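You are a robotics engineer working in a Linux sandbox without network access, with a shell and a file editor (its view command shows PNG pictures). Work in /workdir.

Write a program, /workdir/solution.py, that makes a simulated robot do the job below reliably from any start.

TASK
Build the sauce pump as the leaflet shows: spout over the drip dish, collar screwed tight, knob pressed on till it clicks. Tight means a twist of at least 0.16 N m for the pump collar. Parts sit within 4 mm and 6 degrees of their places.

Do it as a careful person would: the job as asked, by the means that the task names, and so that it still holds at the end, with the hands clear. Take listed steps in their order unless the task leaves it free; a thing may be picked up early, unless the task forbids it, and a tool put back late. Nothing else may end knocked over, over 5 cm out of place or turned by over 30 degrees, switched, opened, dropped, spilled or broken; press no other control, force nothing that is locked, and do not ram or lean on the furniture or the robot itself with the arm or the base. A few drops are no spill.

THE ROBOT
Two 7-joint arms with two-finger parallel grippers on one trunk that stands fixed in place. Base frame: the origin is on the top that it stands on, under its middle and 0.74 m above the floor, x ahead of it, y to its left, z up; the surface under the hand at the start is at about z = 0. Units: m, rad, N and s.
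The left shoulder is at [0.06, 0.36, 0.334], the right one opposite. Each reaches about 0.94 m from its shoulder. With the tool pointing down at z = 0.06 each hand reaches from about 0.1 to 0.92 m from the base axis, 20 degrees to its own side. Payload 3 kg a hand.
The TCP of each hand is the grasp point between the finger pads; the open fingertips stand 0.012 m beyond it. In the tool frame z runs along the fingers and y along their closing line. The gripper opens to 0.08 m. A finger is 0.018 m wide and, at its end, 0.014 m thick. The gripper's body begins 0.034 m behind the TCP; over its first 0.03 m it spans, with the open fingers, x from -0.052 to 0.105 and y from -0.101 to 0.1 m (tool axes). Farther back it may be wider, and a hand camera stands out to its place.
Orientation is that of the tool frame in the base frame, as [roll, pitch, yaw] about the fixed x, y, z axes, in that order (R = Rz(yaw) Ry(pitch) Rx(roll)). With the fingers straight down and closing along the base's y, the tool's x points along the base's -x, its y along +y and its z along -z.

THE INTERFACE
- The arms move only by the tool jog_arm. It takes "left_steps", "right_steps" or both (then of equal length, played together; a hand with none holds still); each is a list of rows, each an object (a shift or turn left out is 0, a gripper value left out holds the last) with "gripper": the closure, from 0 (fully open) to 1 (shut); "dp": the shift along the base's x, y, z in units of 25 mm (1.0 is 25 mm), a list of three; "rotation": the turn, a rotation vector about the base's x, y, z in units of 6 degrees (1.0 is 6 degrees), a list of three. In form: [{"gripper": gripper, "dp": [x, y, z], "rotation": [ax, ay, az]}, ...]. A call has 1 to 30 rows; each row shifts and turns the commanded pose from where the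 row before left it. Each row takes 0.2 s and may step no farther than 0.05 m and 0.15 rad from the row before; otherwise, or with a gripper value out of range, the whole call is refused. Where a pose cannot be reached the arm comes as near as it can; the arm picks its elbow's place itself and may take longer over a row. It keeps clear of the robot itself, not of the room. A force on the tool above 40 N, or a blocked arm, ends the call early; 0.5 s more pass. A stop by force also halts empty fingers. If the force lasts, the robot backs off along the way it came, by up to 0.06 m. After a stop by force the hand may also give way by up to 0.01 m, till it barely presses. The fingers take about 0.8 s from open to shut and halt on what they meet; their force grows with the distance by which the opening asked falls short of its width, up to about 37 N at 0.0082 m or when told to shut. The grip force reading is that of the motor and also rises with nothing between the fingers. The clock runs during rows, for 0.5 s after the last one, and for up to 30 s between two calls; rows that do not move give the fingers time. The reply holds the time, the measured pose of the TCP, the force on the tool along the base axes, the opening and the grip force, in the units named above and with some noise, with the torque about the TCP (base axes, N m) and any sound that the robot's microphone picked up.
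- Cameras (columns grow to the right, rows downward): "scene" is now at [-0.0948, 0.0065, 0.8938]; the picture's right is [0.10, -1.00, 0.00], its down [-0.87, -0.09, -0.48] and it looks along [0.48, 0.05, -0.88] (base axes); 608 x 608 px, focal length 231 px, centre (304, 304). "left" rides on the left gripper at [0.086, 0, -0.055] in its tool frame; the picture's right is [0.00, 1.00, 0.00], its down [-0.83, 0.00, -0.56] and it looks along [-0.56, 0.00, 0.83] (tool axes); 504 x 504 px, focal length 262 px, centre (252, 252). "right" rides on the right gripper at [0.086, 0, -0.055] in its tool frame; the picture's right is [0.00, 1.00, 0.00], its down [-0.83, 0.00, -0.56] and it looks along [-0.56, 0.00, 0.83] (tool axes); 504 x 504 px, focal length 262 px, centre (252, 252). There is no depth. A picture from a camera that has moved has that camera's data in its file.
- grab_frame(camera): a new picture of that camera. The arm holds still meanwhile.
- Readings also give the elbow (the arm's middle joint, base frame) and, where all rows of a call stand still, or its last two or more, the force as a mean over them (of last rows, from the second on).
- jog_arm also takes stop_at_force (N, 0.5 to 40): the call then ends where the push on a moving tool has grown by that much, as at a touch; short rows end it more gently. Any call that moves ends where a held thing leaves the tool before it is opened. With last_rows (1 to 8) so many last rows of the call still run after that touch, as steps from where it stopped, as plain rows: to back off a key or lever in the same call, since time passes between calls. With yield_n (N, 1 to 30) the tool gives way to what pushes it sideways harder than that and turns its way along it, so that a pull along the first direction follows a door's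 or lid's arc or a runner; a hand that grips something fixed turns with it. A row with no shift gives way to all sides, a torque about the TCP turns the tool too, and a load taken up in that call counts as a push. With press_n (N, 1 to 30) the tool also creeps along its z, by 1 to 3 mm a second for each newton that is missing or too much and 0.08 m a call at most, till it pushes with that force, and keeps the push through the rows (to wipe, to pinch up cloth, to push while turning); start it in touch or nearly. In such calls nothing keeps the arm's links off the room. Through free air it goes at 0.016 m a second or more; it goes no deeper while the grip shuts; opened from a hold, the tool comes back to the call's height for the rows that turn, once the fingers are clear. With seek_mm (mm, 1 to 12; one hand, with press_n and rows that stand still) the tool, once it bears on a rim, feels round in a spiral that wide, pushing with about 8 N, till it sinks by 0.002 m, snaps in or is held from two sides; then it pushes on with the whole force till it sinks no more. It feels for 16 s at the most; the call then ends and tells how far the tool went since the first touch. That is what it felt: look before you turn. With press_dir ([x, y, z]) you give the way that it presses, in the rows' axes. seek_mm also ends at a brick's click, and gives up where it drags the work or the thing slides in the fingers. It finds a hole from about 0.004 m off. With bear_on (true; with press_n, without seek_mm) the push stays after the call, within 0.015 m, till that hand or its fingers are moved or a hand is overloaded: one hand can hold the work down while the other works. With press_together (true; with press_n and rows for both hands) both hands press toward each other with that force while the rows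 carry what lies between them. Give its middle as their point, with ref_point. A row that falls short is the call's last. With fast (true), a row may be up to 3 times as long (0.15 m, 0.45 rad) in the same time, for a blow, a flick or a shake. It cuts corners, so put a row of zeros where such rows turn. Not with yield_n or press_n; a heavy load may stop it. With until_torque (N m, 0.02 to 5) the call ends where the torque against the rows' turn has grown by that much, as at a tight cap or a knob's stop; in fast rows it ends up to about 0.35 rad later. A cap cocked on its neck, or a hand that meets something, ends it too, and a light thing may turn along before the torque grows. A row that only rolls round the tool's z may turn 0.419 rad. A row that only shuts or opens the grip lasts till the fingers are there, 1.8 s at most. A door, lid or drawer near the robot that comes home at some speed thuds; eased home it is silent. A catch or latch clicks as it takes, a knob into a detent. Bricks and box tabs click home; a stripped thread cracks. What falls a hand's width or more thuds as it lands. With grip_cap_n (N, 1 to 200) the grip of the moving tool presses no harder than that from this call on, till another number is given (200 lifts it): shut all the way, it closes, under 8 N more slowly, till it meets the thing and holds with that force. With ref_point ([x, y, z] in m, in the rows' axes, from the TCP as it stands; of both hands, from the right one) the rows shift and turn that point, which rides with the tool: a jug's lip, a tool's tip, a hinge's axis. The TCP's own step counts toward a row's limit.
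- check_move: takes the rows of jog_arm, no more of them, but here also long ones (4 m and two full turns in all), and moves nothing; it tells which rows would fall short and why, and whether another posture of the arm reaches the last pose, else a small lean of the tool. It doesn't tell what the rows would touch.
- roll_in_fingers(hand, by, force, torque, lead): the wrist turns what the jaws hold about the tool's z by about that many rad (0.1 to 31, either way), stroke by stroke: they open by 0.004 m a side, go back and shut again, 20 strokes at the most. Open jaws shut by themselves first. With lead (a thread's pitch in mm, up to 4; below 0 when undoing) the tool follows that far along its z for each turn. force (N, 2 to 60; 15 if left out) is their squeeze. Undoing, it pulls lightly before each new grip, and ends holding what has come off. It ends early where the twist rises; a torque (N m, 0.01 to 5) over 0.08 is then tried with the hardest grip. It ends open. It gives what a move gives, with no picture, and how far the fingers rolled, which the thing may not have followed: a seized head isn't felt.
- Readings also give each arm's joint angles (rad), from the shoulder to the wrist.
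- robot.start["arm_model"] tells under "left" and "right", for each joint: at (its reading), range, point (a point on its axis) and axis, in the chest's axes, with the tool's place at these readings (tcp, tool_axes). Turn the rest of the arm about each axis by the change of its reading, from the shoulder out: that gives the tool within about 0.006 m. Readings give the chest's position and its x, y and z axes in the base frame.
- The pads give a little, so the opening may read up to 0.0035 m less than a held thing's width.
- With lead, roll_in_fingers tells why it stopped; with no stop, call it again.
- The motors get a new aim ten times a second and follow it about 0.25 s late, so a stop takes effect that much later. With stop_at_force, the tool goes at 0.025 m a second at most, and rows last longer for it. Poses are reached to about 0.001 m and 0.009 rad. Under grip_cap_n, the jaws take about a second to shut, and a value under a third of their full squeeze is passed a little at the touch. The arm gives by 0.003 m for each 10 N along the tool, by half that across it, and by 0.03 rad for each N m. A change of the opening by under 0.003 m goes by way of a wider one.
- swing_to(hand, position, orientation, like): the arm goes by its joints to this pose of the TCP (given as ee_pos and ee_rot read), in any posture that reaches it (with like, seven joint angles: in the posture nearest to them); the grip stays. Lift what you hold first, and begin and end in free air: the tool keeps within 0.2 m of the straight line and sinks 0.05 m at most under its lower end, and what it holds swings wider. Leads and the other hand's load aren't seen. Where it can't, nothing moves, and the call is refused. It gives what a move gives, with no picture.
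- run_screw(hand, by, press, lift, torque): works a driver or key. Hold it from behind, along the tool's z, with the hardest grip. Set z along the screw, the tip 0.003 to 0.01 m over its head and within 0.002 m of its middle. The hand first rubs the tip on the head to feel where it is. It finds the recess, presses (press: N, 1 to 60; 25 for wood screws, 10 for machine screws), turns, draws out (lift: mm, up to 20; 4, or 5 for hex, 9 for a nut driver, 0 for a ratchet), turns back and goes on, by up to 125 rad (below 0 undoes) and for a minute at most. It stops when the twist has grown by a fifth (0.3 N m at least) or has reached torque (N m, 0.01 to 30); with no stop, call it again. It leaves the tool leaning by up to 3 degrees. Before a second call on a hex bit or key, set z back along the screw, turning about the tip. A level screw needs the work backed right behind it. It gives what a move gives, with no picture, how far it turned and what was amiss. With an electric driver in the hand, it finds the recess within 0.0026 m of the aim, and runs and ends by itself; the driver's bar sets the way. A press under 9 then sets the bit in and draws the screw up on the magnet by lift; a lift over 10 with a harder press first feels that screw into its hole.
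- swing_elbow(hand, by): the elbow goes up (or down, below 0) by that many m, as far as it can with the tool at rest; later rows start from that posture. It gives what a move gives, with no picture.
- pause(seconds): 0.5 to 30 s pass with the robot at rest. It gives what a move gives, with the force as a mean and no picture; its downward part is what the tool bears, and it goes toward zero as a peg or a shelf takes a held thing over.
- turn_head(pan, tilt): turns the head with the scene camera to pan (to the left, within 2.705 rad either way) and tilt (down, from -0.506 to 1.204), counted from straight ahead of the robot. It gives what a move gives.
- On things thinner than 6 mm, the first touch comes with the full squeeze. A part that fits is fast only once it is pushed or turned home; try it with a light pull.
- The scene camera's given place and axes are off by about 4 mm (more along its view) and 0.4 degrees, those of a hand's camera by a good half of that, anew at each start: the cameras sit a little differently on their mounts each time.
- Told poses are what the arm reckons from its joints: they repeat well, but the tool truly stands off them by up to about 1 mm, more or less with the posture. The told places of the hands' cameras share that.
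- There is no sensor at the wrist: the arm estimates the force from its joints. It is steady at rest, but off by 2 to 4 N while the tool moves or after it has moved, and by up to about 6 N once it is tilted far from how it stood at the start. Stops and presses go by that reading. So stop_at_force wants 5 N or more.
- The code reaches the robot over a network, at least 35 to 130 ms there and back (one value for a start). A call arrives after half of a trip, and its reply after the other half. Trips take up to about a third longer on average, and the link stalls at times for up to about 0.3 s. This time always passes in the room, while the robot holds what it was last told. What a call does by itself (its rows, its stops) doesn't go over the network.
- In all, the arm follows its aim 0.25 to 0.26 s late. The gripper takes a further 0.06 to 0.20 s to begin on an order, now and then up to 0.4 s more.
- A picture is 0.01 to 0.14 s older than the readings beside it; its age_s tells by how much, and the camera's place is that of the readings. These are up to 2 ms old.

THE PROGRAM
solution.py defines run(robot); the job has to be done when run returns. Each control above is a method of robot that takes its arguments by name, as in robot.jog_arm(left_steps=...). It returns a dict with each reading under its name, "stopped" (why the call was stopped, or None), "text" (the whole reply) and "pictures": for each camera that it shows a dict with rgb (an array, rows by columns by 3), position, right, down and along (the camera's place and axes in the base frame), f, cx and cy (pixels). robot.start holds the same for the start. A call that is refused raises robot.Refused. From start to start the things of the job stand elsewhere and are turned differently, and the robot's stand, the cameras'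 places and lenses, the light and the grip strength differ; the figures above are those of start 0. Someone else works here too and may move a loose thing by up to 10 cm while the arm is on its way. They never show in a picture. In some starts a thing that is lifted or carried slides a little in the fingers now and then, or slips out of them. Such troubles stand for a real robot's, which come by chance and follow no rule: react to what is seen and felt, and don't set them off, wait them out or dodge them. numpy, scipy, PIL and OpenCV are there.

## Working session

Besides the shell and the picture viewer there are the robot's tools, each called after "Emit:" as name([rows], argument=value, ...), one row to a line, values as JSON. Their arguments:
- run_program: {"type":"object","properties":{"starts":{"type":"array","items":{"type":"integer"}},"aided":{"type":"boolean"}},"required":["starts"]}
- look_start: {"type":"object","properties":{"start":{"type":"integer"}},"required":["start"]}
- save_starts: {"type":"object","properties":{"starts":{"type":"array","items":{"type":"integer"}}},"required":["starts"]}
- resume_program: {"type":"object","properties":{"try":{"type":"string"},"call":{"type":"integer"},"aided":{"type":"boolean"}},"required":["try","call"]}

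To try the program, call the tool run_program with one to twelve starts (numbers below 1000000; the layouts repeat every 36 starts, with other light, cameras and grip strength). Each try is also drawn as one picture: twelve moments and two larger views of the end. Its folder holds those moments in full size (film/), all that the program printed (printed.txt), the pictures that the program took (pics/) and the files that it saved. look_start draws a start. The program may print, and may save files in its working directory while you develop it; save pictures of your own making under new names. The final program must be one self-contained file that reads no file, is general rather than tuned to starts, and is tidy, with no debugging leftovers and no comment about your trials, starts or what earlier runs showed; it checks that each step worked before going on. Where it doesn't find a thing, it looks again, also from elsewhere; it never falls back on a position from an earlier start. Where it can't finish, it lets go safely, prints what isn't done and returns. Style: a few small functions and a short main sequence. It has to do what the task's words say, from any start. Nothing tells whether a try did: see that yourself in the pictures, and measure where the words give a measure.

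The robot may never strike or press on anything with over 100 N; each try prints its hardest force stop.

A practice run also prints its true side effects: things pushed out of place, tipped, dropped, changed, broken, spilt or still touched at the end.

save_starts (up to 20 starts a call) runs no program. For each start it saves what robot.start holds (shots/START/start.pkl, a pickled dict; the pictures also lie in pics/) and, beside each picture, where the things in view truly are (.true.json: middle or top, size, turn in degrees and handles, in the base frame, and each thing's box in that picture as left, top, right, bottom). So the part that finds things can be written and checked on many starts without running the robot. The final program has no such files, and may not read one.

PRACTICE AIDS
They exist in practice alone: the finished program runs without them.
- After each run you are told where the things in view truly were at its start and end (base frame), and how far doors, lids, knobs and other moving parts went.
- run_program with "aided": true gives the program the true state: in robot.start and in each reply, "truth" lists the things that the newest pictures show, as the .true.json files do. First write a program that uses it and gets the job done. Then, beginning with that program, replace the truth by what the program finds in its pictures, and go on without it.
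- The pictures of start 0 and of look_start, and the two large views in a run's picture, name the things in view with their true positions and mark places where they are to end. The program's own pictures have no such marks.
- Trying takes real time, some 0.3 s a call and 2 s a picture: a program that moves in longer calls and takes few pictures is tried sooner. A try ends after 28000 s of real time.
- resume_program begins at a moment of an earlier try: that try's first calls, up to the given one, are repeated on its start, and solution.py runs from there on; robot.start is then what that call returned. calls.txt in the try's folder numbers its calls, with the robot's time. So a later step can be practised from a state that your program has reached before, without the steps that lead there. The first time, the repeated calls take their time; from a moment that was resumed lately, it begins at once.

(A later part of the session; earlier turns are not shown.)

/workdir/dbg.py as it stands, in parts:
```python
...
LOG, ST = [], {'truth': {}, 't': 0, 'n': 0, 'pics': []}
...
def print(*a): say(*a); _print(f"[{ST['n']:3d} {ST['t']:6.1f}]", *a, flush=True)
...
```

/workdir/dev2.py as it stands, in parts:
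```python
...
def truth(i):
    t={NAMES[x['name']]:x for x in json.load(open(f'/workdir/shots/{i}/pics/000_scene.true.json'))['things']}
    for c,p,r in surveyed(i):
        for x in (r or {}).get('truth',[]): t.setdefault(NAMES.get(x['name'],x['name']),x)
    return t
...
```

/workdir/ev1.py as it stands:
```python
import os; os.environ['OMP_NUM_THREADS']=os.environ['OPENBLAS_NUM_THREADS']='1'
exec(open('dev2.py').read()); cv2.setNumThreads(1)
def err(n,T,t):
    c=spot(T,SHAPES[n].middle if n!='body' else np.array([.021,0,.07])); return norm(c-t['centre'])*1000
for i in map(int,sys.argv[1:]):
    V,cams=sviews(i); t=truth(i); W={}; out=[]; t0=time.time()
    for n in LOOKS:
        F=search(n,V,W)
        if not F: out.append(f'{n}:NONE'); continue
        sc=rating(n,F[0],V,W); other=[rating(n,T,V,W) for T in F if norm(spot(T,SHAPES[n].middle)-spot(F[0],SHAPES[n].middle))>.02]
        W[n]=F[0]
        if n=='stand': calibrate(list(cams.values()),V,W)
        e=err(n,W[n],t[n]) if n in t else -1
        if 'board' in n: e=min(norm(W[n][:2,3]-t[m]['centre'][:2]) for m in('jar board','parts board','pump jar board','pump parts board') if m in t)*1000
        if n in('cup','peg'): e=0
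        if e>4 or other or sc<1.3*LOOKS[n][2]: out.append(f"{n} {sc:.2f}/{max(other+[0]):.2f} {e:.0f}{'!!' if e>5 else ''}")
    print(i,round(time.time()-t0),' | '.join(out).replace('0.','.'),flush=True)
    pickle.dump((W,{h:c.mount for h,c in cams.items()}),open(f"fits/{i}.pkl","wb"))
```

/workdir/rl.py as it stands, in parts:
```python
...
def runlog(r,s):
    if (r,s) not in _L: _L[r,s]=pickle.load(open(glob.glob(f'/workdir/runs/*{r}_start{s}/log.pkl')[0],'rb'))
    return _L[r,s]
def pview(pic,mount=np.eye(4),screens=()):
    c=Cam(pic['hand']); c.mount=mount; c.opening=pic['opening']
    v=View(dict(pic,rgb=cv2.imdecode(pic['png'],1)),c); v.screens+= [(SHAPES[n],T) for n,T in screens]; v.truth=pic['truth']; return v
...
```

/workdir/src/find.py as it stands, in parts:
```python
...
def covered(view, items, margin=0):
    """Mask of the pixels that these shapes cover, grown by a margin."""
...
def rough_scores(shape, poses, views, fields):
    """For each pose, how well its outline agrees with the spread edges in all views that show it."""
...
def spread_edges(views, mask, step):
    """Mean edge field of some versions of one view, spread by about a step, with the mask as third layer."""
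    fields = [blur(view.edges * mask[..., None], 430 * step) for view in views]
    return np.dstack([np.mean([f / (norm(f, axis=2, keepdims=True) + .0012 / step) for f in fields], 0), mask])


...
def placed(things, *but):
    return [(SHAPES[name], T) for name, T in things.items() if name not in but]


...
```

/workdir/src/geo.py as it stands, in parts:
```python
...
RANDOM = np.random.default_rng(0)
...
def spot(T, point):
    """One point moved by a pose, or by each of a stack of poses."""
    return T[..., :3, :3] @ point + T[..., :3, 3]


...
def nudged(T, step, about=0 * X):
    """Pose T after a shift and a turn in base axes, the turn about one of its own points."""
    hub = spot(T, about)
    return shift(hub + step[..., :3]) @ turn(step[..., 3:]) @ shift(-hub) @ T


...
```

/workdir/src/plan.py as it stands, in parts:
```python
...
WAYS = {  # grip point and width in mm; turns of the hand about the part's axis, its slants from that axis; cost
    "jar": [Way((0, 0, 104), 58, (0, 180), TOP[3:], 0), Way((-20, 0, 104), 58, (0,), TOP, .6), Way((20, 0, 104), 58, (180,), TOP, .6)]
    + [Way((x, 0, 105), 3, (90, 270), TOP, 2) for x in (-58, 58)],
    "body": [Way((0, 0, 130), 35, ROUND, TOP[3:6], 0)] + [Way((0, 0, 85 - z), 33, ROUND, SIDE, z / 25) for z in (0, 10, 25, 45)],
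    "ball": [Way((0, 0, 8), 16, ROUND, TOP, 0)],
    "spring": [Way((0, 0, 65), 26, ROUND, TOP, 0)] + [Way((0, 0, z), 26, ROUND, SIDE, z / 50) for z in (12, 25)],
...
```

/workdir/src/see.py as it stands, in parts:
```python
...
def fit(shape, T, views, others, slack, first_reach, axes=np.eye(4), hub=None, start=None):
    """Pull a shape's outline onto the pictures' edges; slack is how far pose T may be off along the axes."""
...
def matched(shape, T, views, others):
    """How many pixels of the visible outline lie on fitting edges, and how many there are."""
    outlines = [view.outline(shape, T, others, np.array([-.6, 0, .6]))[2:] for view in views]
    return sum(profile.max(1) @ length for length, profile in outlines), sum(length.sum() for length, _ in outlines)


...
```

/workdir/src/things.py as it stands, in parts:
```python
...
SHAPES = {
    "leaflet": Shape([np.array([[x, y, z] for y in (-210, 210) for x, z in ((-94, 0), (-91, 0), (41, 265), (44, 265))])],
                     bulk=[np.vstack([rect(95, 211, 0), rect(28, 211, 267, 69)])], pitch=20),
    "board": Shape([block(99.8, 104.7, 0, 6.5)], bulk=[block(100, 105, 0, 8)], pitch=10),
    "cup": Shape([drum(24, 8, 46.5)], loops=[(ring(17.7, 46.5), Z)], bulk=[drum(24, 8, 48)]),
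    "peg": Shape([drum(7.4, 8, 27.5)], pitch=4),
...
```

```bash
cd /workdir && cat runs/028_start77/printed.txt | head -20; W=170 ./lg 028 77 20 90 | grep -vE "swing_to|search (knob|collar|plunger|spring|ball|cup|peg)" | head -60
```

```text
[ 92  136.2] Mishap: the jar doesn't go in.
[274  590.6] Mishap: the fingers missed the knob.
[279  599.2] Mishap: the knob isn't where it was.
[327  677.3] END cpu 122 MB 521
[23 34.5] search leaflet 2 [0.553 0.072 0.] 
[23 34.5] search board 6 [0.280 -0.170 0.] 
[23 34.5] search second board 3 [0.281 0.290 0.] 
[23 34.5] search press 2 [0.381 -0.491 0.] | err [-0.2 -1.3 0.] tilt 0.0/0 yaw -180/-90.0
[23 34.5] search stand 2 [0.281 0.076 0.] | err [-1.5 0.4 -0.] tilt 0.0/0 yaw -11/79.0
[23 34.5] search jar 3 [0.232 0.366 0.008] | err [0.7 0.1 -0.4] tilt 0.1/0 yaw 74/164.0
[23 34.5] search body 3 [0.282 0.240 0.008] | err [1. 0.2 -0.1] tilt 0.6/0 yaw 180/-90.0
[23 34.5] choose jar 0.003 0.8s ('right', 'axis', array([-0.68, 0.2 , -0.71]), 'open', 21, 'final', 4.45)
[24 65.7] R jog 1  0.737 -> [433.1 -360.4 643.6] w21.5 F [-0.9 -0.4 1.3] 
[27 69.8] #0 sight jar moved [-0.1 -1.2 0.5] [-0.8 -1. 0.1] sup 0.97 rat 0.90 | err [0.6 -1.1 0.1] tilt 1.4/0 yaw 74/164.0
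[28 71.4] R jog 1 [-11.7 4.8 -8.3] {saf 15} -> [254.1 299.8 163.9] w21.5 F [1.8 -0.2 1.4] 
[29 74.2] R jog 3 [-37.1 9.9 -39.9] {saf 10} -> [216.1 309.8 123.4] w21.5 F [-0.8 0.9 2.9] 
[30 75.2] R jog 1  1.0 -> [217.1 310. 125.] w2.6 F [-1. 0.1 4.2] 
[31 75.2] #1 s_load jar moved [0.7 0.7 -3.1] [-0.1 -0.7 -0.2] sup 0.87 | err [1.6 -0.8 -1.5] tilt 2.3/0 yaw 73/164.0
[32 78.5] R jog 4 [0. 0. 60.] {saf 25} -> [216.6 309.6 184.7] w2.6 F [1.3 0.4 -1.1] 
[33 78.5] #2 s_load jar moved [-0.6 -0.7 -1.2] [-0.8 0.4 0.2] sup 0.85 | err [0.9 -0.3 -0.5] tilt 2.7/2 yaw 74/164.0
[37 85.4] #3 s_load jar moved [-2. -14.2 9.6] [-14.9 1.9 -0.5] sup 0.70 | err [-3.6 -13.5 9.1] tilt 15.0/2 yaw 169/-101.0
[37 85.4] #4 s_built stand moved [-0.8 0.3 -0.1] sup 0.97 | err [-0.8 0.2 -0.] tilt 0.0/0 yaw -11/79.0
[38 86.8] R jog 1 [0. 0. -11.6] {saf 25} -> [346.2 98.2 231.7] w2.6 F [1.1 2.2 0.2] 
[39 86.8] #5 s_load jar moved [-0. -0.7 0.6] [-0.7 -0. -0.] sup 0.68 | err [-3.2 -14.1 9.5] tilt 15.7/2 yaw 169/-101.0
[41 88.4] #6 s_load jar moved [1. 2.6 -1.7] [2. -1. -0.1] sup 0.65 | err [-2.3 -13.8 3.9] tilt 2.4/14 yaw 169/-100.0
[41 88.4] #7 s_built stand moved [-0.7 -0.3 0.] sup 0.95 | err [-0.7 -0.2 0.] tilt 0.0/0 yaw -11/79.0
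[42 91.2] R jog 2 [-6.8 -39.1 -0.8] {saf 15} -> [341.1 67.5 234.1] w2.6 F [1. 1.5 -0.3] 
[43 94.4] R jog 13 [-0.7 0.6 -19.2] {saf 6} -> [340. 68.1 214.7] w2.6 F [0.5 1.8 0.5] 
[44 94.4] #8 s_load jar moved [1.3 7.4 -3.6] [6.7 -1.2 0.1] sup 0.78 | err [-0.7 -6.3 0.5] tilt 6.9/12 yaw 169/-100.0
[44 94.4] #9 s_built stand moved [-0.7 -0.5 -0.] sup 0.91 | err [-0.7 -0.4 -0.] tilt 0.0/0 yaw -11/79.0
[45 95.7] R jog 2 [0.6 -1. 0.7] {saf 15} -> [339.6 66.6 215.7] w2.6 F [1.5 1.1 -1.2] 
[46 96.8] R jog 30 [0.7 0.5 -87.] {saf 6} -> [340. 66.4 215.2] w2.6 F [0.3 0.3 1.4] STOP3 force 
[47 96.8] #10 s_load jar moved [-0.2 -1.6 1.4] [-1.7 0.3 -0.3] sup 0.79 | err [-0.5 -7.6 2.6] tilt 1.9/5 yaw 169/-100.0
[47 96.8] #11 s_built stand moved [-0.5 0.3 0.1] sup 0.94 | err [-0.5 0.3 0.1] tilt 0.0/0 yaw -11/79.0
[48 98.0] R jog 1 [-0.3 2. 3.1] {saf 15} -> [340.2 68.2 218.4] w2.6 F [2.1 1.5 -1.2] 
[49 99.3] R jog 30 [-0.3 0.1 -91.] {saf 6} -> [340.4 68.1 215.2] w2.6 F [0.4 1.6 1.2] STOP3 force 
[50 99.3] #12 s_load jar moved [-0.6 -1.5 -1.] [-3.4 1.2 0.4] sup 0.71 | err [-1.9 -8.8 2.] tilt 3.9/6 yaw 170/-100.0
[50 99.3] #13 s_built stand moved [-0.6 0.3 0.1] sup 0.95 | err [-0.6 0.2 0.1] tilt 0.0/0 yaw -11/79.0
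[51 100.5] R jog 1 [-0.1 -3.8 3.6] {saf 15} -> [339.4 64.8 218.3] w2.6 F [0.4 0.8 -0.9] 
[52 101.8] R jog 30 [0.6 -0.5 -89.1] {saf 6} -> [339.7 64.6 213.6] w2.6 F [-1.2 -0.2 1.1] STOP4 force 
[53 101.8] #14 s_load jar moved [-0.5 -4.5 3.8] [-1.8 -0. -0.5] sup 0.68 | err [-2.6 -14.1 5.3] tilt 1.7/10 yaw 168/-101.0
[53 101.8] #15 s_built stand moved [-0.6 -0.6 -0.1] sup 0.93 | err [-0.6 -0.5 -0.1] tilt 0.0/0 yaw -11/79.0
[54 103.0] R jog 1 [1.3 4.7 3.1] {saf 15} -> [340.9 69.3 216.7] w2.6 F [-0.9 0.3 -1.1] 
[55 104.2] R jog 30 [0.4 -0.1 -91.8] {saf 6} -> [341.1 69.3 214.4] w2.6 F [-0.8 0.1 1.] STOP3 force 
[56 104.2] #16 s_load jar moved [1.2 8.2 -3.7] [7.4 -1.4 0.4] sup 0.77 | err [-0.8 -5.7 1.] tilt 7.7/12 yaw 170/-100.0
[56 104.2] #17 s_built stand moved [-0.7 -0.6 -0.1] sup 0.91 | err [-0.6 -0.5 -0.1] tilt 0.0/0 yaw -11/79.0
[57 105.6] R jog 2 [-2.3 -2.8 3.5] {saf 15} -> [338.8 66.6 218.3] w2.6 F [-0.1 0.3 -0.7] 
[58 106.8] R jog 30 [0.2 0. -89.5] {saf 6} -> [339. 66.3 215.8] w2.6 F [-0.1 1. 1.4] STOP3 force 
[59 106.8] #18 s_load jar moved [-0. -0.8 0.5] [-1. 0.2 -0.4] sup 0.76 | err [-0.9 -5.9 1.5] tilt 1.3/4 yaw 169/-100.0
[59 106.8] #19 s_built stand moved [-0.6 -0.1 -0.] sup 0.94 | err [-0.6 -0.1 -0.] tilt 0.0/0 yaw -11/79.0
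[60 108.0] R jog 1 [3.2 0.1 3.] {saf 15} -> [341.4 66.4 218.3] w2.6 F [0.9 1. 0.3] 
[61 109.2] R jog 30 [0.6 0.1 -89.8] {saf 6} -> [341.4 67.2 215.1] w2.6 F [1.2 1.4 2.1] STOP3 force 
[62 109.2] #20 s_load jar moved [-0.2 0.3 0.4] [0.6 0.2 0.4] sup 0.75 | err [-1.5 -6. 1.7] tilt 0.7/5 yaw 170/-100.0
[62 109.2] #21 s_built stand moved [-0.6 -0.3 0.] sup 0.89 | err [-0.6 -0.3 0.] tilt 0.0/0 yaw -11/79.0
[63 110.4] R jog 1 [-1.5 2.3 3.5] {saf 15} -> [340. 68.3 218.8] w2.6 F [1.2 1.3 -1.] 
[64 111.6] R jog 30 [-0.1 0.8 -90.4] {saf 6} -> [340.5 68.5 215.3] w2.6 F [1.2 0.6 1.3] STOP3 force 
[65 111.6] #22 s_load jar moved [-1. -2.3 -1.] [-4.4 1.5 0.2] sup 0.71 | err [-1.8 -8.1 1.1] tilt 4.5/5 yaw 169/-100.0
[65 111.6] #23 s_built stand moved [-0.6 0.2 0.] sup 0.94 | err [-0.5 0.1 0.] tilt 0.1/0 yaw -11/79.0
[66 112.9] R jog 1 [-1.5 -5.6 3.7] {saf 15} -> [338.7 63.9 218.8] w2.6 F [3.1 1. -1.4] 
[67 114.3] R jog 30 [0.2 -0.5 -88.6] {saf 6} -> [339. 63.8 213.3] w2.6 F [3.6 0.9 0.8] STOP4 force 
[68 114.3] #24 s_load jar moved [0.3 -2.7 1.5] [-2.5 -0.4 -0.8] sup 0.65 | err [-1.6 -11.4 1.9] tilt 2.3/10 yaw 168/-100.0
[68 114.3] #25 s_built stand moved [-0.6 -0.4 -0.] sup 0.92 | err [-0.6 -0.3 -0.] tilt 0.0/0 yaw -11/79.0
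[69 115.6] R jog 1 [3. 2.8 2.5] {saf 15} -> [342.1 66.2 216.6] w2.6 F [1.8 0.7 0.4] 
[70 116.7] R jog 30 [0.2 0.4 -88.9] {saf 6} -> [342.2 66.1 214.1] w2.6 F [1.1 -0.2 1.5] STOP3 force 
```

```bash
cd /workdir && nproc && W=170 ./lg 028 77 90 140 "choose|Mishap|confirm" | head; cat evall.sh; cat ev_all.txt | cut -c1-150
```

```text
2
[92 136.2] Mishap: the jar doesn't go in.
[101 158.2] choose jar 0.003 0.4s ('right', 'axis', array([-0.48, 0.13, -0.87]), 'open', 21, 'final', 4.1)
[122 194.2] #50 confirm jar moved [-0.1 0. 0.1] [-0. -0. 0.] sup 0.88 | err [-1. -1.1 -0.3] tilt 0.0/0 yaw -11/-100.0
[122 194.2] choose body 0.003 0.8s ('right', 'axis', array([0. , 0.01, -1.]), 'open', 53, 'final', 0.55)
(python3 ev1.py $(seq 0 2 35) > ev_a.txt 2>&1 &) ; python3 ev1.py $(seq 1 2 35) > ev_b.txt 2>&1; while pgrep -f ev1.py >/dev/null; do sleep 2; done
cat ev_a.txt ev_b.txt | sort -n | python3 -c "
import sys,re,collections,numpy as np
D=collections.defaultdict(list);T=[]
for l in sys.stdin:
    if not l[0].isdigit(): print(l);continue
    T.append(int(l.split()[1]))
    bad=' '.join(m.group(0) for m in re.finditer(r'\w+ -?\.\d+/\.\d+ -?\d+!!|\w+:NONE',l))
    if bad: print(l.split()[0],bad)
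    for m in re.finditer(r'(\w+) (\.\d+)/(\.\d+) (-?\d+)(!!)?',l):
        if not m.group(5): D[m.group(1)].append((float(m.group(2)),float(m.group(3)),int(m.group(4))))
for k,v in D.items(): v=np.array(v); print(k,'true',np.sort(v[:,0])[:4],np.median(v[:,0]),'false',np.sort(v[:,1])[-4:],'margin',np.sort(v[:,0]-v[:,1])[:3].round(2),'err',v[:,2].mean().round(1))
print(np.mean(T))"
5 cup .23/.16 18!! cup:NONE
7 spg .52/.00 5!!
9 spg .49/.00 4!!
11 sed .42/.00 5!!
12 bal .22/.22 213!!
15 let .71/.12 8!! bal .25/.26 4!!
18 cup .17/.12 47!! cup:NONE
20 cup .38/.19 32!! cup:NONE
22 cup .14/.11 34!! cup:NONE
25 cup .24/.14 380!! cup:NONE
26 spg .40/.00 5!!
28 bal .31/.27 4!!
29 spg .46/.21 4!!
31 spg .41/.00 7!!
33 prs .59/.00 4!!
34 knb .36/.00 7!!
35 bal .29/.22 983!!
let true [0.63 0.65 0.66 0.7 ] 0.8 false [0.48 0.48 0.58 0.61] margin [0.15 0.3  0.32] err 2.0
bod true [0.52 0.53 0.6  0.62] 0.69 false [0.   0.49 0.57 0.62] margin [0.03 0.09 0.2 ] err 1.4
sed true [0.4  0.41 0.41 0.42] 0.47 false [0. 0. 0. 0.] margin [0.4  0.41 0.41] err 1.5
prs true [0.44 0.52 0.52 0.54] 0.66 false [0. 0. 0. 0.] margin [0.44 0.52 0.52] err 1.7
std true [0.51 0.57 0.58 0.6 ] 0.695 false [0.53 0.54 0.54 0.55] margin [0.18 0.19 0.19] err 1.4
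jar true [0.46 0.57 0.61 0.61] 0.71 false [0.28 0.31 0.32 0.33] margin [0.22 0.34 0.35] err 1.6
boy true [0.5  0.5  0.5  0.51] 0.57 false [0.59 0.6  0.6  0.62] margin [0.05 0.08 0.08] err 1.8
cup true [0.61 0.61 0.64 0.65] 0.79 false [0.23 0.23 0.24 0.46] margin [0.39 0.4  0.41] err 0.5
knb true [0.58 0.6  0.63 0.64] 0.71 false [0. 0. 0. 0.] margin [0.58 0.6  0.63] err 1.4
cor true [0.66 0.7  0.7  0.7 ] 0.755 false [0.19 0.24 0.24 0.4 ] margin [0.3  0.46 0.5 ] err 1.3
plr true [0.39 0.41 0.42 0.43] 0.505 false [0.  0.  0.  0.2] margin [0.31 0.39 0.41] err 1.3
spg true [0.22 0.32 0.37 0.37] 0.48 false [0.2  0.34 0.39 0.41] margin [0.04 0.12 0.22] err 2.6
bal true [0.09 0.15 0.18 0.19] 0.24 false [0.22 0.23 0.24 0.26] margin [-0.05 -0.01 -0.01] err 2.0
peg true [0.51 0.51 0.51 0.53] 0.575 false [0.32 0.33 0.35 0.39] margin [0.12 0.21 0.22] err 0.5
24.5
```

```bash
cd /workdir && rm -f v/a.png && S=.85 N=3 python3 rl.py 028:77:1,2,3,3r,6,8 && cat > t22.py <<'E'
exec(open('ev2.py').read().split('for i in map')[0])
WAYS['jar']=WAYS['jar'][:3]
sys.argv=[sys.argv[0]+'x']+sys.argv[1:]
exec('for i in map'+open('ev2.py').read().split('for i in map')[1])
E
(ONLY=jar python3 t22.py $(seq 0 2 35) > v/ja.txt &) ; ONLY=jar python3 t22.py $(seq 1 2 35) > v/jb.txt; sleep 5; cat v/ja.txt v/jb.txt | sort -n
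```

```text
0 0s ja:l17 c1.0>15+0.6 s4
1 0s ja:r15 c0.7>15+0.3 s4
2 0s ja:l15 c0.7>15+0.4 s3
3 0s ja:r30 c1.6>-30+0.6 s4
4 0s ja:r15 c0.7>-15+0.4 s4
5 3s ja: TROUBLE NOGRASP
6 0s ja:r15 c0.7>-15+0.4 s4
7 1s ja:l15 c0.7>15+0.5 s3
8 0s ja:r1 c0.6>0+0.5 s3
9 0s ja:r11 c1.6>0+0.6 s4
10 0s ja:r28 c1.7>30+0.6 s5
11 0s ja:l30 c1.5>30+0.3 s3
12 0s ja:l45 c2.3>-45+0.7 s3
13 0s ja:r0 c0.6>0+0.6 s3
14 0s ja:l30 c1.6>-30+0.6 s3
15 0s ja:l32 c1.7>30+0.4 s3
16 0s ja:l26 c1.6>30+0.3 s3
17 0s ja:r0 c0.6>0+0.5 s4
18 0s ja:r15 c0.7>15+0.4 s5
19 0s ja:l15 c0.7>15+0.6 s3
20 0s ja:r15 c0.7>-15+0.6 s6
21 0s ja:r12 c0.8>-15+0.5 s3
22 3s ja: TROUBLE NOGRASP
23 0s ja:r0 c0.6>0+0.4 s4
24 0s ja:r0 c0.6>0+0.7 s5
25 1s ja:r15 c0.8>-15+0.6 s5
26 0s ja:l35 c1.7>30+0.6 s3
27 0s ja:r15 c0.7>-15+0.4 s4
28 0s ja:r15 c0.7>15+0.9 s3
29 0s ja:r30 c1.6>-30+0.5 s4
30 0s ja: TROUBLE NOGRASP
31 0s ja:l30 c1.5>30+1.0 s3
32 2s ja:l21 c1.0>15+0.9 s4
33 0s ja:r1 c0.6>0+0.5 s3
34 0s ja:r0 c0.6>0+0.5 s4
35 0s ja:r15 c0.7>-15+0.9 s2
```

View /workdir/v/a.png

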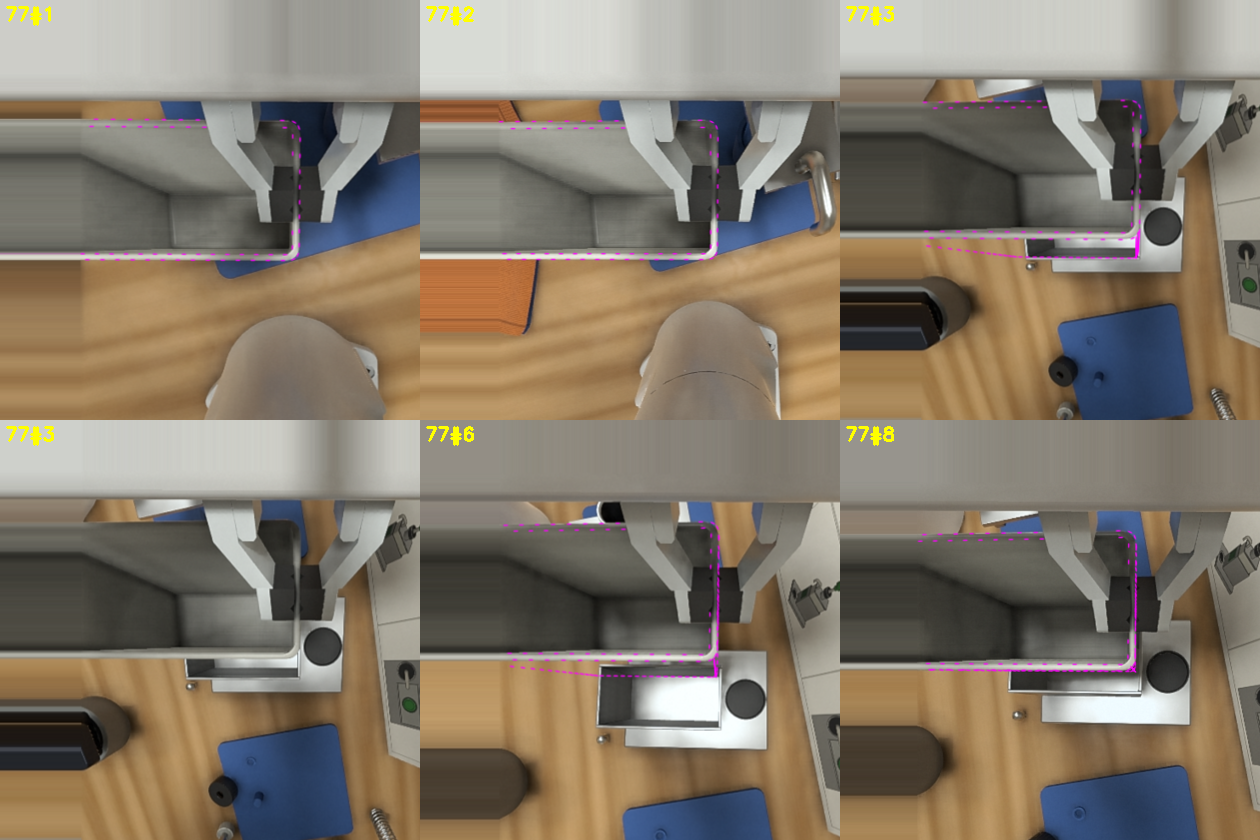

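```bash
cd /workdir && cat t19.py; sed -n '/^def refit/,/^def calibrate/p' src/find.py | head -20
```

```text
exec(open('rl.py').read().split("if __name__")[0]); cv2.setNumThreads(1)
import multiprocessing as mp
def recal(r,s):
    LOG,pics,states=runlog(r,s); cams={h:Cam(h) for h in ('left','right')}; V=[]
    for p in pics[:8]:
        v=pview(p); v.arm=cams[p['hand']]; V.append(v)
    W=dict(LOG[0]['things']); calibrate(list(cams.values()),V,W); return {h:c.mount for h,c in cams.items()},W
def job(a):
    r,s=a; LOG,pics,states=runlog(r,s); M,W=recal(r,s); out=[]
    for k,e in enumerate(LOG):
        if e['kind'] not in('sight','sight_load','confirm','sight_built'): continue
        if e['kind']=='sight_load' and LOG[k-1]['kind']=='sight_load': continue
        res=[]
        for new in (0,1):
            V=[pview(pics[i],M[pics[i]['hand']] if new else m,sc) for i,m,sc in e['views']]; n=e['name']; t=V[-1].truth.get(n)
            if not t or n=='spring': break
            sh=SHAPES[n]; mid=np.array([.0206,0,.0698]) if n=='body' else sh.middle
            if e['kind']=='sight_built': P=fit(sh,e['T'],V,placed(e['things'],n),SNUG,5,hub=0*X)
            else: P=fit(sh,e['T'],V,placed(e['things'],n),e['tight'],5,e['axes'],e['hub'],e['P'])
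            d=(spot(P,mid)-t['centre'])*1000; res.append(V[-1].T[:3,:3].T@d)
        if len(res)==2 and norm(res[0])<10: out.append((r,s,k,e['kind'],n,V[-1].arm.hand,*res))
    return out
if __name__=='__main__':
  runs=[(d.split('/')[1][:3],int(d.split('/')[1].split('start')[1])) for d in sorted(glob.glob('runs/02[378]_start*/log.pkl'))]
  with mp.Pool(2) as pool: R=sum(pool.map(job,runs),[])
  pickle.dump(R,open('o19.pkl','wb'))
  for kind in ('sight','sight_load','sight_built','confirm'):
    for n in ('stand',)+PARTS:
        x=[(o[6],o[7]) for o in R if o[3]==kind and o[4]==n]
        if x: x=np.array(x); print(kind,n,len(x),'old',x[:,0].mean(0).round(1),x[:,0].std(0).round(1),'new',x[:,1].mean(0).round(1),x[:,1].std(0).round(1),'max',norm(x,axis=2).max(0).round(1))
def refit(name, T, views, things, tight, loose, axes=np.eye(4), hub=None):
    """Fit a thing that should be at pose T; a pose farther off is taken only where it fits clearly better."""
    shape, others = SHAPES[name], placed(things, name)
    hub = shape.middle if hub is None else hub
    posed = lambda steps: nudged(T, steps * loose @ np.kron(np.eye(2), axes[:3, :3]).T, hub)
    steps = RANDOM.normal(0, 1, (4000, 6)) * RANDOM.uniform(.2, 2, (4000, 1))
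    if name == "spring":
        return unspun(name, trace_spring(views[-1], posed, steps), T)
    fields = [spread_edges([view], np.float32(~covered(view, view.screens, 1)), .006) for view in views]
    starts = posed(steps[np.argsort(-rough_scores(shape, posed(steps), views, fields))[:6]])
    fits = [fit(shape, T, views, others, tight, 5, axes, hub)]
    fits += [fit(shape, T, views, others, loose, 5, axes, hub, P) for P in (T, *starts)]
    good, size = np.array([matched(shape, P, views, others) for P in fits]).T
    return unspun(name, fits[np.argmax(good - .3 * size + (.04 * size + 15) * (np.arange(len(fits)) == 0))], T)


def calibrate(arms, views, things):
```

```bash
cd /workdir && cat > t23.py <<'E'
# which of the candidate fits does each rule pick, and how far is it off
exec(open('rl.py').read().split("if __name__")[0]); cv2.setNumThreads(1)
import multiprocessing as mp
def cands(name, T, views, things, tight, loose, axes, hub):
    shape, others = SHAPES[name], placed(things, name)
    hub = shape.middle if hub is None else hub
    posed = lambda steps: nudged(T, steps * loose @ np.kron(np.eye(2), axes[:3, :3]).T, hub)
    steps = RANDOM.normal(0, 1, (4000, 6)) * RANDOM.uniform(.2, 2, (4000, 1))
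    fields = [spread_edges([view], np.float32(~covered(view, view.screens, 1)), .006) for view in views]
    starts = posed(steps[np.argsort(-rough_scores(shape, posed(steps), views, fields))[:6]])
    fits = [fit(shape, T, views, others, tight, 5, axes, hub)]
    fits += [fit(shape, T, views, others, loose, 5, axes, hub, P) for P in (T, *starts)]
    good, size = np.array([matched(shape, P, views, others) for P in fits]).T
    return fits,good,size
def job(a):
    r,s=a; LOG,pics,states=runlog(r,s); out=[]
    for k,e in enumerate(LOG):
        if e['kind'] not in('sight','sight_load','confirm') or e['name']=='spring': continue
        V=[pview(pics[i],m,sc) for i,m,sc in e['views']]; n=e['name']; t=V[-1].truth.get(n)
        if not t: continue
        sh=SHAPES[n]; mid=np.array([.0206,0,.0698]) if n=='body' else sh.middle
        F,g,z=cands(n,e['T'],V,e['things'],e['tight'],e['loose'],e['axes'],e['hub'])
        out.append((r,s,k,e['kind'],n,np.array([norm(spot(P,mid)-t['centre'])*1000 for P in F]),g,z))
    return out
runs=[(d.split('/')[1][:3],int(d.split('/')[1].split('start')[1])) for d in sorted(glob.glob('runs/02[378]_start*/log.pkl'))]
with mp.Pool(2) as pool: R=sum(pool.map(job,runs),[])
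pickle.dump(R,open('o23.pkl','wb')); print(len(R))
E
time python3 t23.py; cat > t24.py <<'E'
import pickle,numpy as np
R=pickle.load(open('o23.pkl','rb')); first=np.arange(8)==0
rules={'old':lambda g,z:g-.3*z+(.04*z+15)*first,
 'ratio':lambda g,z:g-.3*z+(.04*z+15)*first-1e4*(g/(z+30)<g[0]/(z[0]+30)),
 'ratio+.03':lambda g,z:g-.3*z+(.04*z+15)*first-1e4*(g/(z+30)<g[0]/(z[0]+30)+.03*~first),
 'k.5':lambda g,z:g-.5*z+(.04*z+15)*first,'pure':lambda g,z:g/(z+30)+.05*first}
for nm,f in rules.items():
    E=np.array([o[5][f(o[6],o[7]).argmax()] for o in R]); best=np.array([o[5].min() for o in R]); ok=best<6
    print(nm,E[ok].mean().round(2),(E[ok]>4).sum(),(E[ok]>6).sum(),[(o[1],o[2],o[4][:3],round(e)) for o,e,k in zip(R,E,ok) if k and e>5])
E
python3 t24.py
```

```text
832
old 2.49 97 36 [(2, 70, 'kno', 10), (2, 71, 'kno', 10), (2, 72, 'kno', 10), (2, 75, 'kno', 9), (2, 78, 'kno', 9), (2, 79, 'kno', 9), (2, 82, 'kno', 10), (2, 85, 'kno', 9), (2, 86, 'kno', 10), (2, 94, 'kno', 10), (2, 211, 'kno', 10), (2, 212, 'kno', 11), (40, 7, 'jar', 5), (40, 37, 'jar', 12), (40, 38, 'jar', 12), (50, 9, 'jar', 32), (50, 11, 'jar', 9), (50, 13, 'jar', 7), (50, 15, 'jar', 35), (50, 61, 'plu', 6), (66, 73, 'kno', 5), (66, 74, 'kno', 6), (77, 3, 'jar', 6), (77, 6, 'jar', 15), (77, 8, 'jar', 6), (77, 10, 'jar', 8), (77, 14, 'jar', 9), (77, 16, 'jar', 8), (77, 20, 'jar', 6), (77, 22, 'jar', 10), (77, 24, 'jar', 12), (77, 26, 'jar', 10), (77, 30, 'jar', 5), (77, 32, 'jar', 12), (77, 34, 'jar', 7), (77, 36, 'jar', 10), (77, 38, 'jar', 12), (77, 40, 'jar', 6), (77, 41, 'jar', 6), (80, 48, 'plu', 9), (85, 47, 'plu', 5), (94, 4, 'jar', 15), (94, 30, 'bod', 5)]
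ratio 2.48 96 35 [(2, 70, 'kno', 10), (2, 71, 'kno', 10), (2, 72, 'kno', 10), (2, 75, 'kno', 9), (2, 78, 'kno', 9), (2, 79, 'kno', 9), (2, 82, 'kno', 10), (2, 85, 'kno', 9), (2, 86, 'kno', 10), (2, 94, 'kno', 10), (2, 211, 'kno', 10), (2, 212, 'kno', 11), (40, 7, 'jar', 5), (40, 37, 'jar', 12), (40, 38, 'jar', 12), (50, 9, 'jar', 32), (50, 11, 'jar', 9), (50, 13, 'jar', 7), (50, 15, 'jar', 35), (50, 61, 'plu', 6), (66, 73, 'kno', 5), (66, 74, 'kno', 6), (77, 6, 'jar', 15), (77, 8, 'jar', 6), (77, 10, 'jar', 6), (77, 14, 'jar', 9), (77, 16, 'jar', 8), (77, 20, 'jar', 6), (77, 22, 'jar', 6), (77, 24, 'jar', 12), (77, 26, 'jar', 10), (77, 30, 'jar', 5), (77, 32, 'jar', 12), (77, 34, 'jar', 7), (77, 36, 'jar', 10), (77, 38, 'jar', 12), (77, 40, 'jar', 6), (77, 41, 'jar', 6), (80, 48, 'plu', 9), (85, 47, 'plu', 5), (94, 4, 'jar', 15), (94, 18, 'jar', 15), (94, 30, 'bod', 5)]
ratio+.03 2.49 97 35 [(2, 70, 'kno', 10), (2, 71, 'kno', 10), (2, 72, 'kno', 10), (2, 75, 'kno', 9), (2, 78, 'kno', 9), (2, 79, 'kno', 9), (2, 82, 'kno', 10), (2, 85, 'kno', 9), (2, 86, 'kno', 10), (2, 94, 'kno', 10), (2, 211, 'kno', 10), (2, 212, 'kno', 11), (40, 7, 'jar', 5), (40, 37, 'jar', 12), (40, 38, 'jar', 12), (50, 9, 'jar', 32), (50, 11, 'jar', 9), (50, 13, 'jar', 7), (50, 15, 'jar', 35), (50, 61, 'plu', 6), (66, 73, 'kno', 5), (66, 74, 'kno', 6), (77, 6, 'jar', 15), (77, 8, 'jar', 6), (77, 10, 'jar', 6), (77, 14, 'jar', 9), (77, 16, 'jar', 8), (77, 20, 'jar', 6), (77, 22, 'jar', 6), (77, 24, 'jar', 12), (77, 26, 'jar', 10), (77, 30, 'jar', 5), (77, 32, 'jar', 12), (77, 34, 'jar', 6), (77, 36, 'jar', 10), (77, 38, 'jar', 7), (77, 40, 'jar', 6), (77, 41, 'jar', 6), (80, 48, 'plu', 9), (85, 47, 'plu', 5), (94, 4, 'jar', 15), (94, 18, 'jar', 15), (94, 26, 'jar', 15), (94, 30, 'bod', 5)]
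k.5 2.37 93 28 [(2, 70, 'kno', 10), (2, 71, 'kno', 10), (2, 72, 'kno', 10), (2, 75, 'kno', 9), (2, 78, 'kno', 9), (2, 79, 'kno', 9), (2, 82, 'kno', 10), (2, 85, 'kno', 9), (2, 86, 'kno', 10), (2, 94, 'kno', 10), (2, 212, 'kno', 11), (40, 7, 'jar', 5), (40, 37, 'jar', 12), (40, 38, 'jar', 12), (50, 11, 'jar', 9), (50, 13, 'jar', 7), (50, 15, 'jar', 35), (50, 21, 'bod', 7), (50, 61, 'plu', 6), (66, 73, 'kno', 5), (66, 74, 'kno', 6), (77, 6, 'jar', 7), (77, 8, 'jar', 6), (77, 10, 'jar', 6), (77, 16, 'jar', 8), (77, 20, 'jar', 6), (77, 22, 'jar', 6), (77, 26, 'jar', 5), (77, 30, 'jar', 5), (77, 32, 'jar', 12), (77, 34, 'jar', 7), (77, 36, 'jar', 10), (77, 38, 'jar', 7), (77, 40, 'jar', 6), (77, 41, 'jar', 6), (80, 48, 'plu', 5), (85, 47, 'plu', 5), (94, 30, 'bod', 5)]
pure 2.43 94 29 [(2, 70, 'kno', 10), (2, 71, 'kno', 10), (2, 72, 'kno', 10), (2, 75, 'kno', 9), (2, 78, 'kno', 9), (2, 82, 'kno', 10), (2, 85, 'kno', 9), (2, 86, 'kno', 10), (2, 94, 'kno', 10), (40, 7, 'jar', 5), (40, 37, 'jar', 12), (40, 38, 'jar', 12), (40, 72, 'bal', 16), (40, 100, 'plu', 5), (50, 9, 'jar', 32), (50, 11, 'jar', 9), (50, 13, 'jar', 7), (50, 15, 'jar', 35), (50, 21, 'bod', 7), (50, 61, 'plu', 6), (66, 1, 'jar', 7), (66, 73, 'kno', 5), (66, 74, 'kno', 6), (54, 66, 'kno', 7), (77, 8, 'jar', 6), (77, 10, 'jar', 6), (77, 16, 'jar', 8), (77, 20, 'jar', 6), (77, 22, 'jar', 6), (77, 30, 'jar', 5), (77, 32, 'jar', 5), (77, 34, 'jar', 6), (77, 40, 'jar', 6), (77, 41, 'jar', 6), (80, 48, 'plu', 9), (85, 47, 'plu', 5), (94, 18, 'jar', 15), (94, 26, 'jar', 15), (94, 30, 'bod', 5), (94, 50, 'bal', 6)]
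real	1m16.236s
user	2m16.152s
sys	0m1.975s
```

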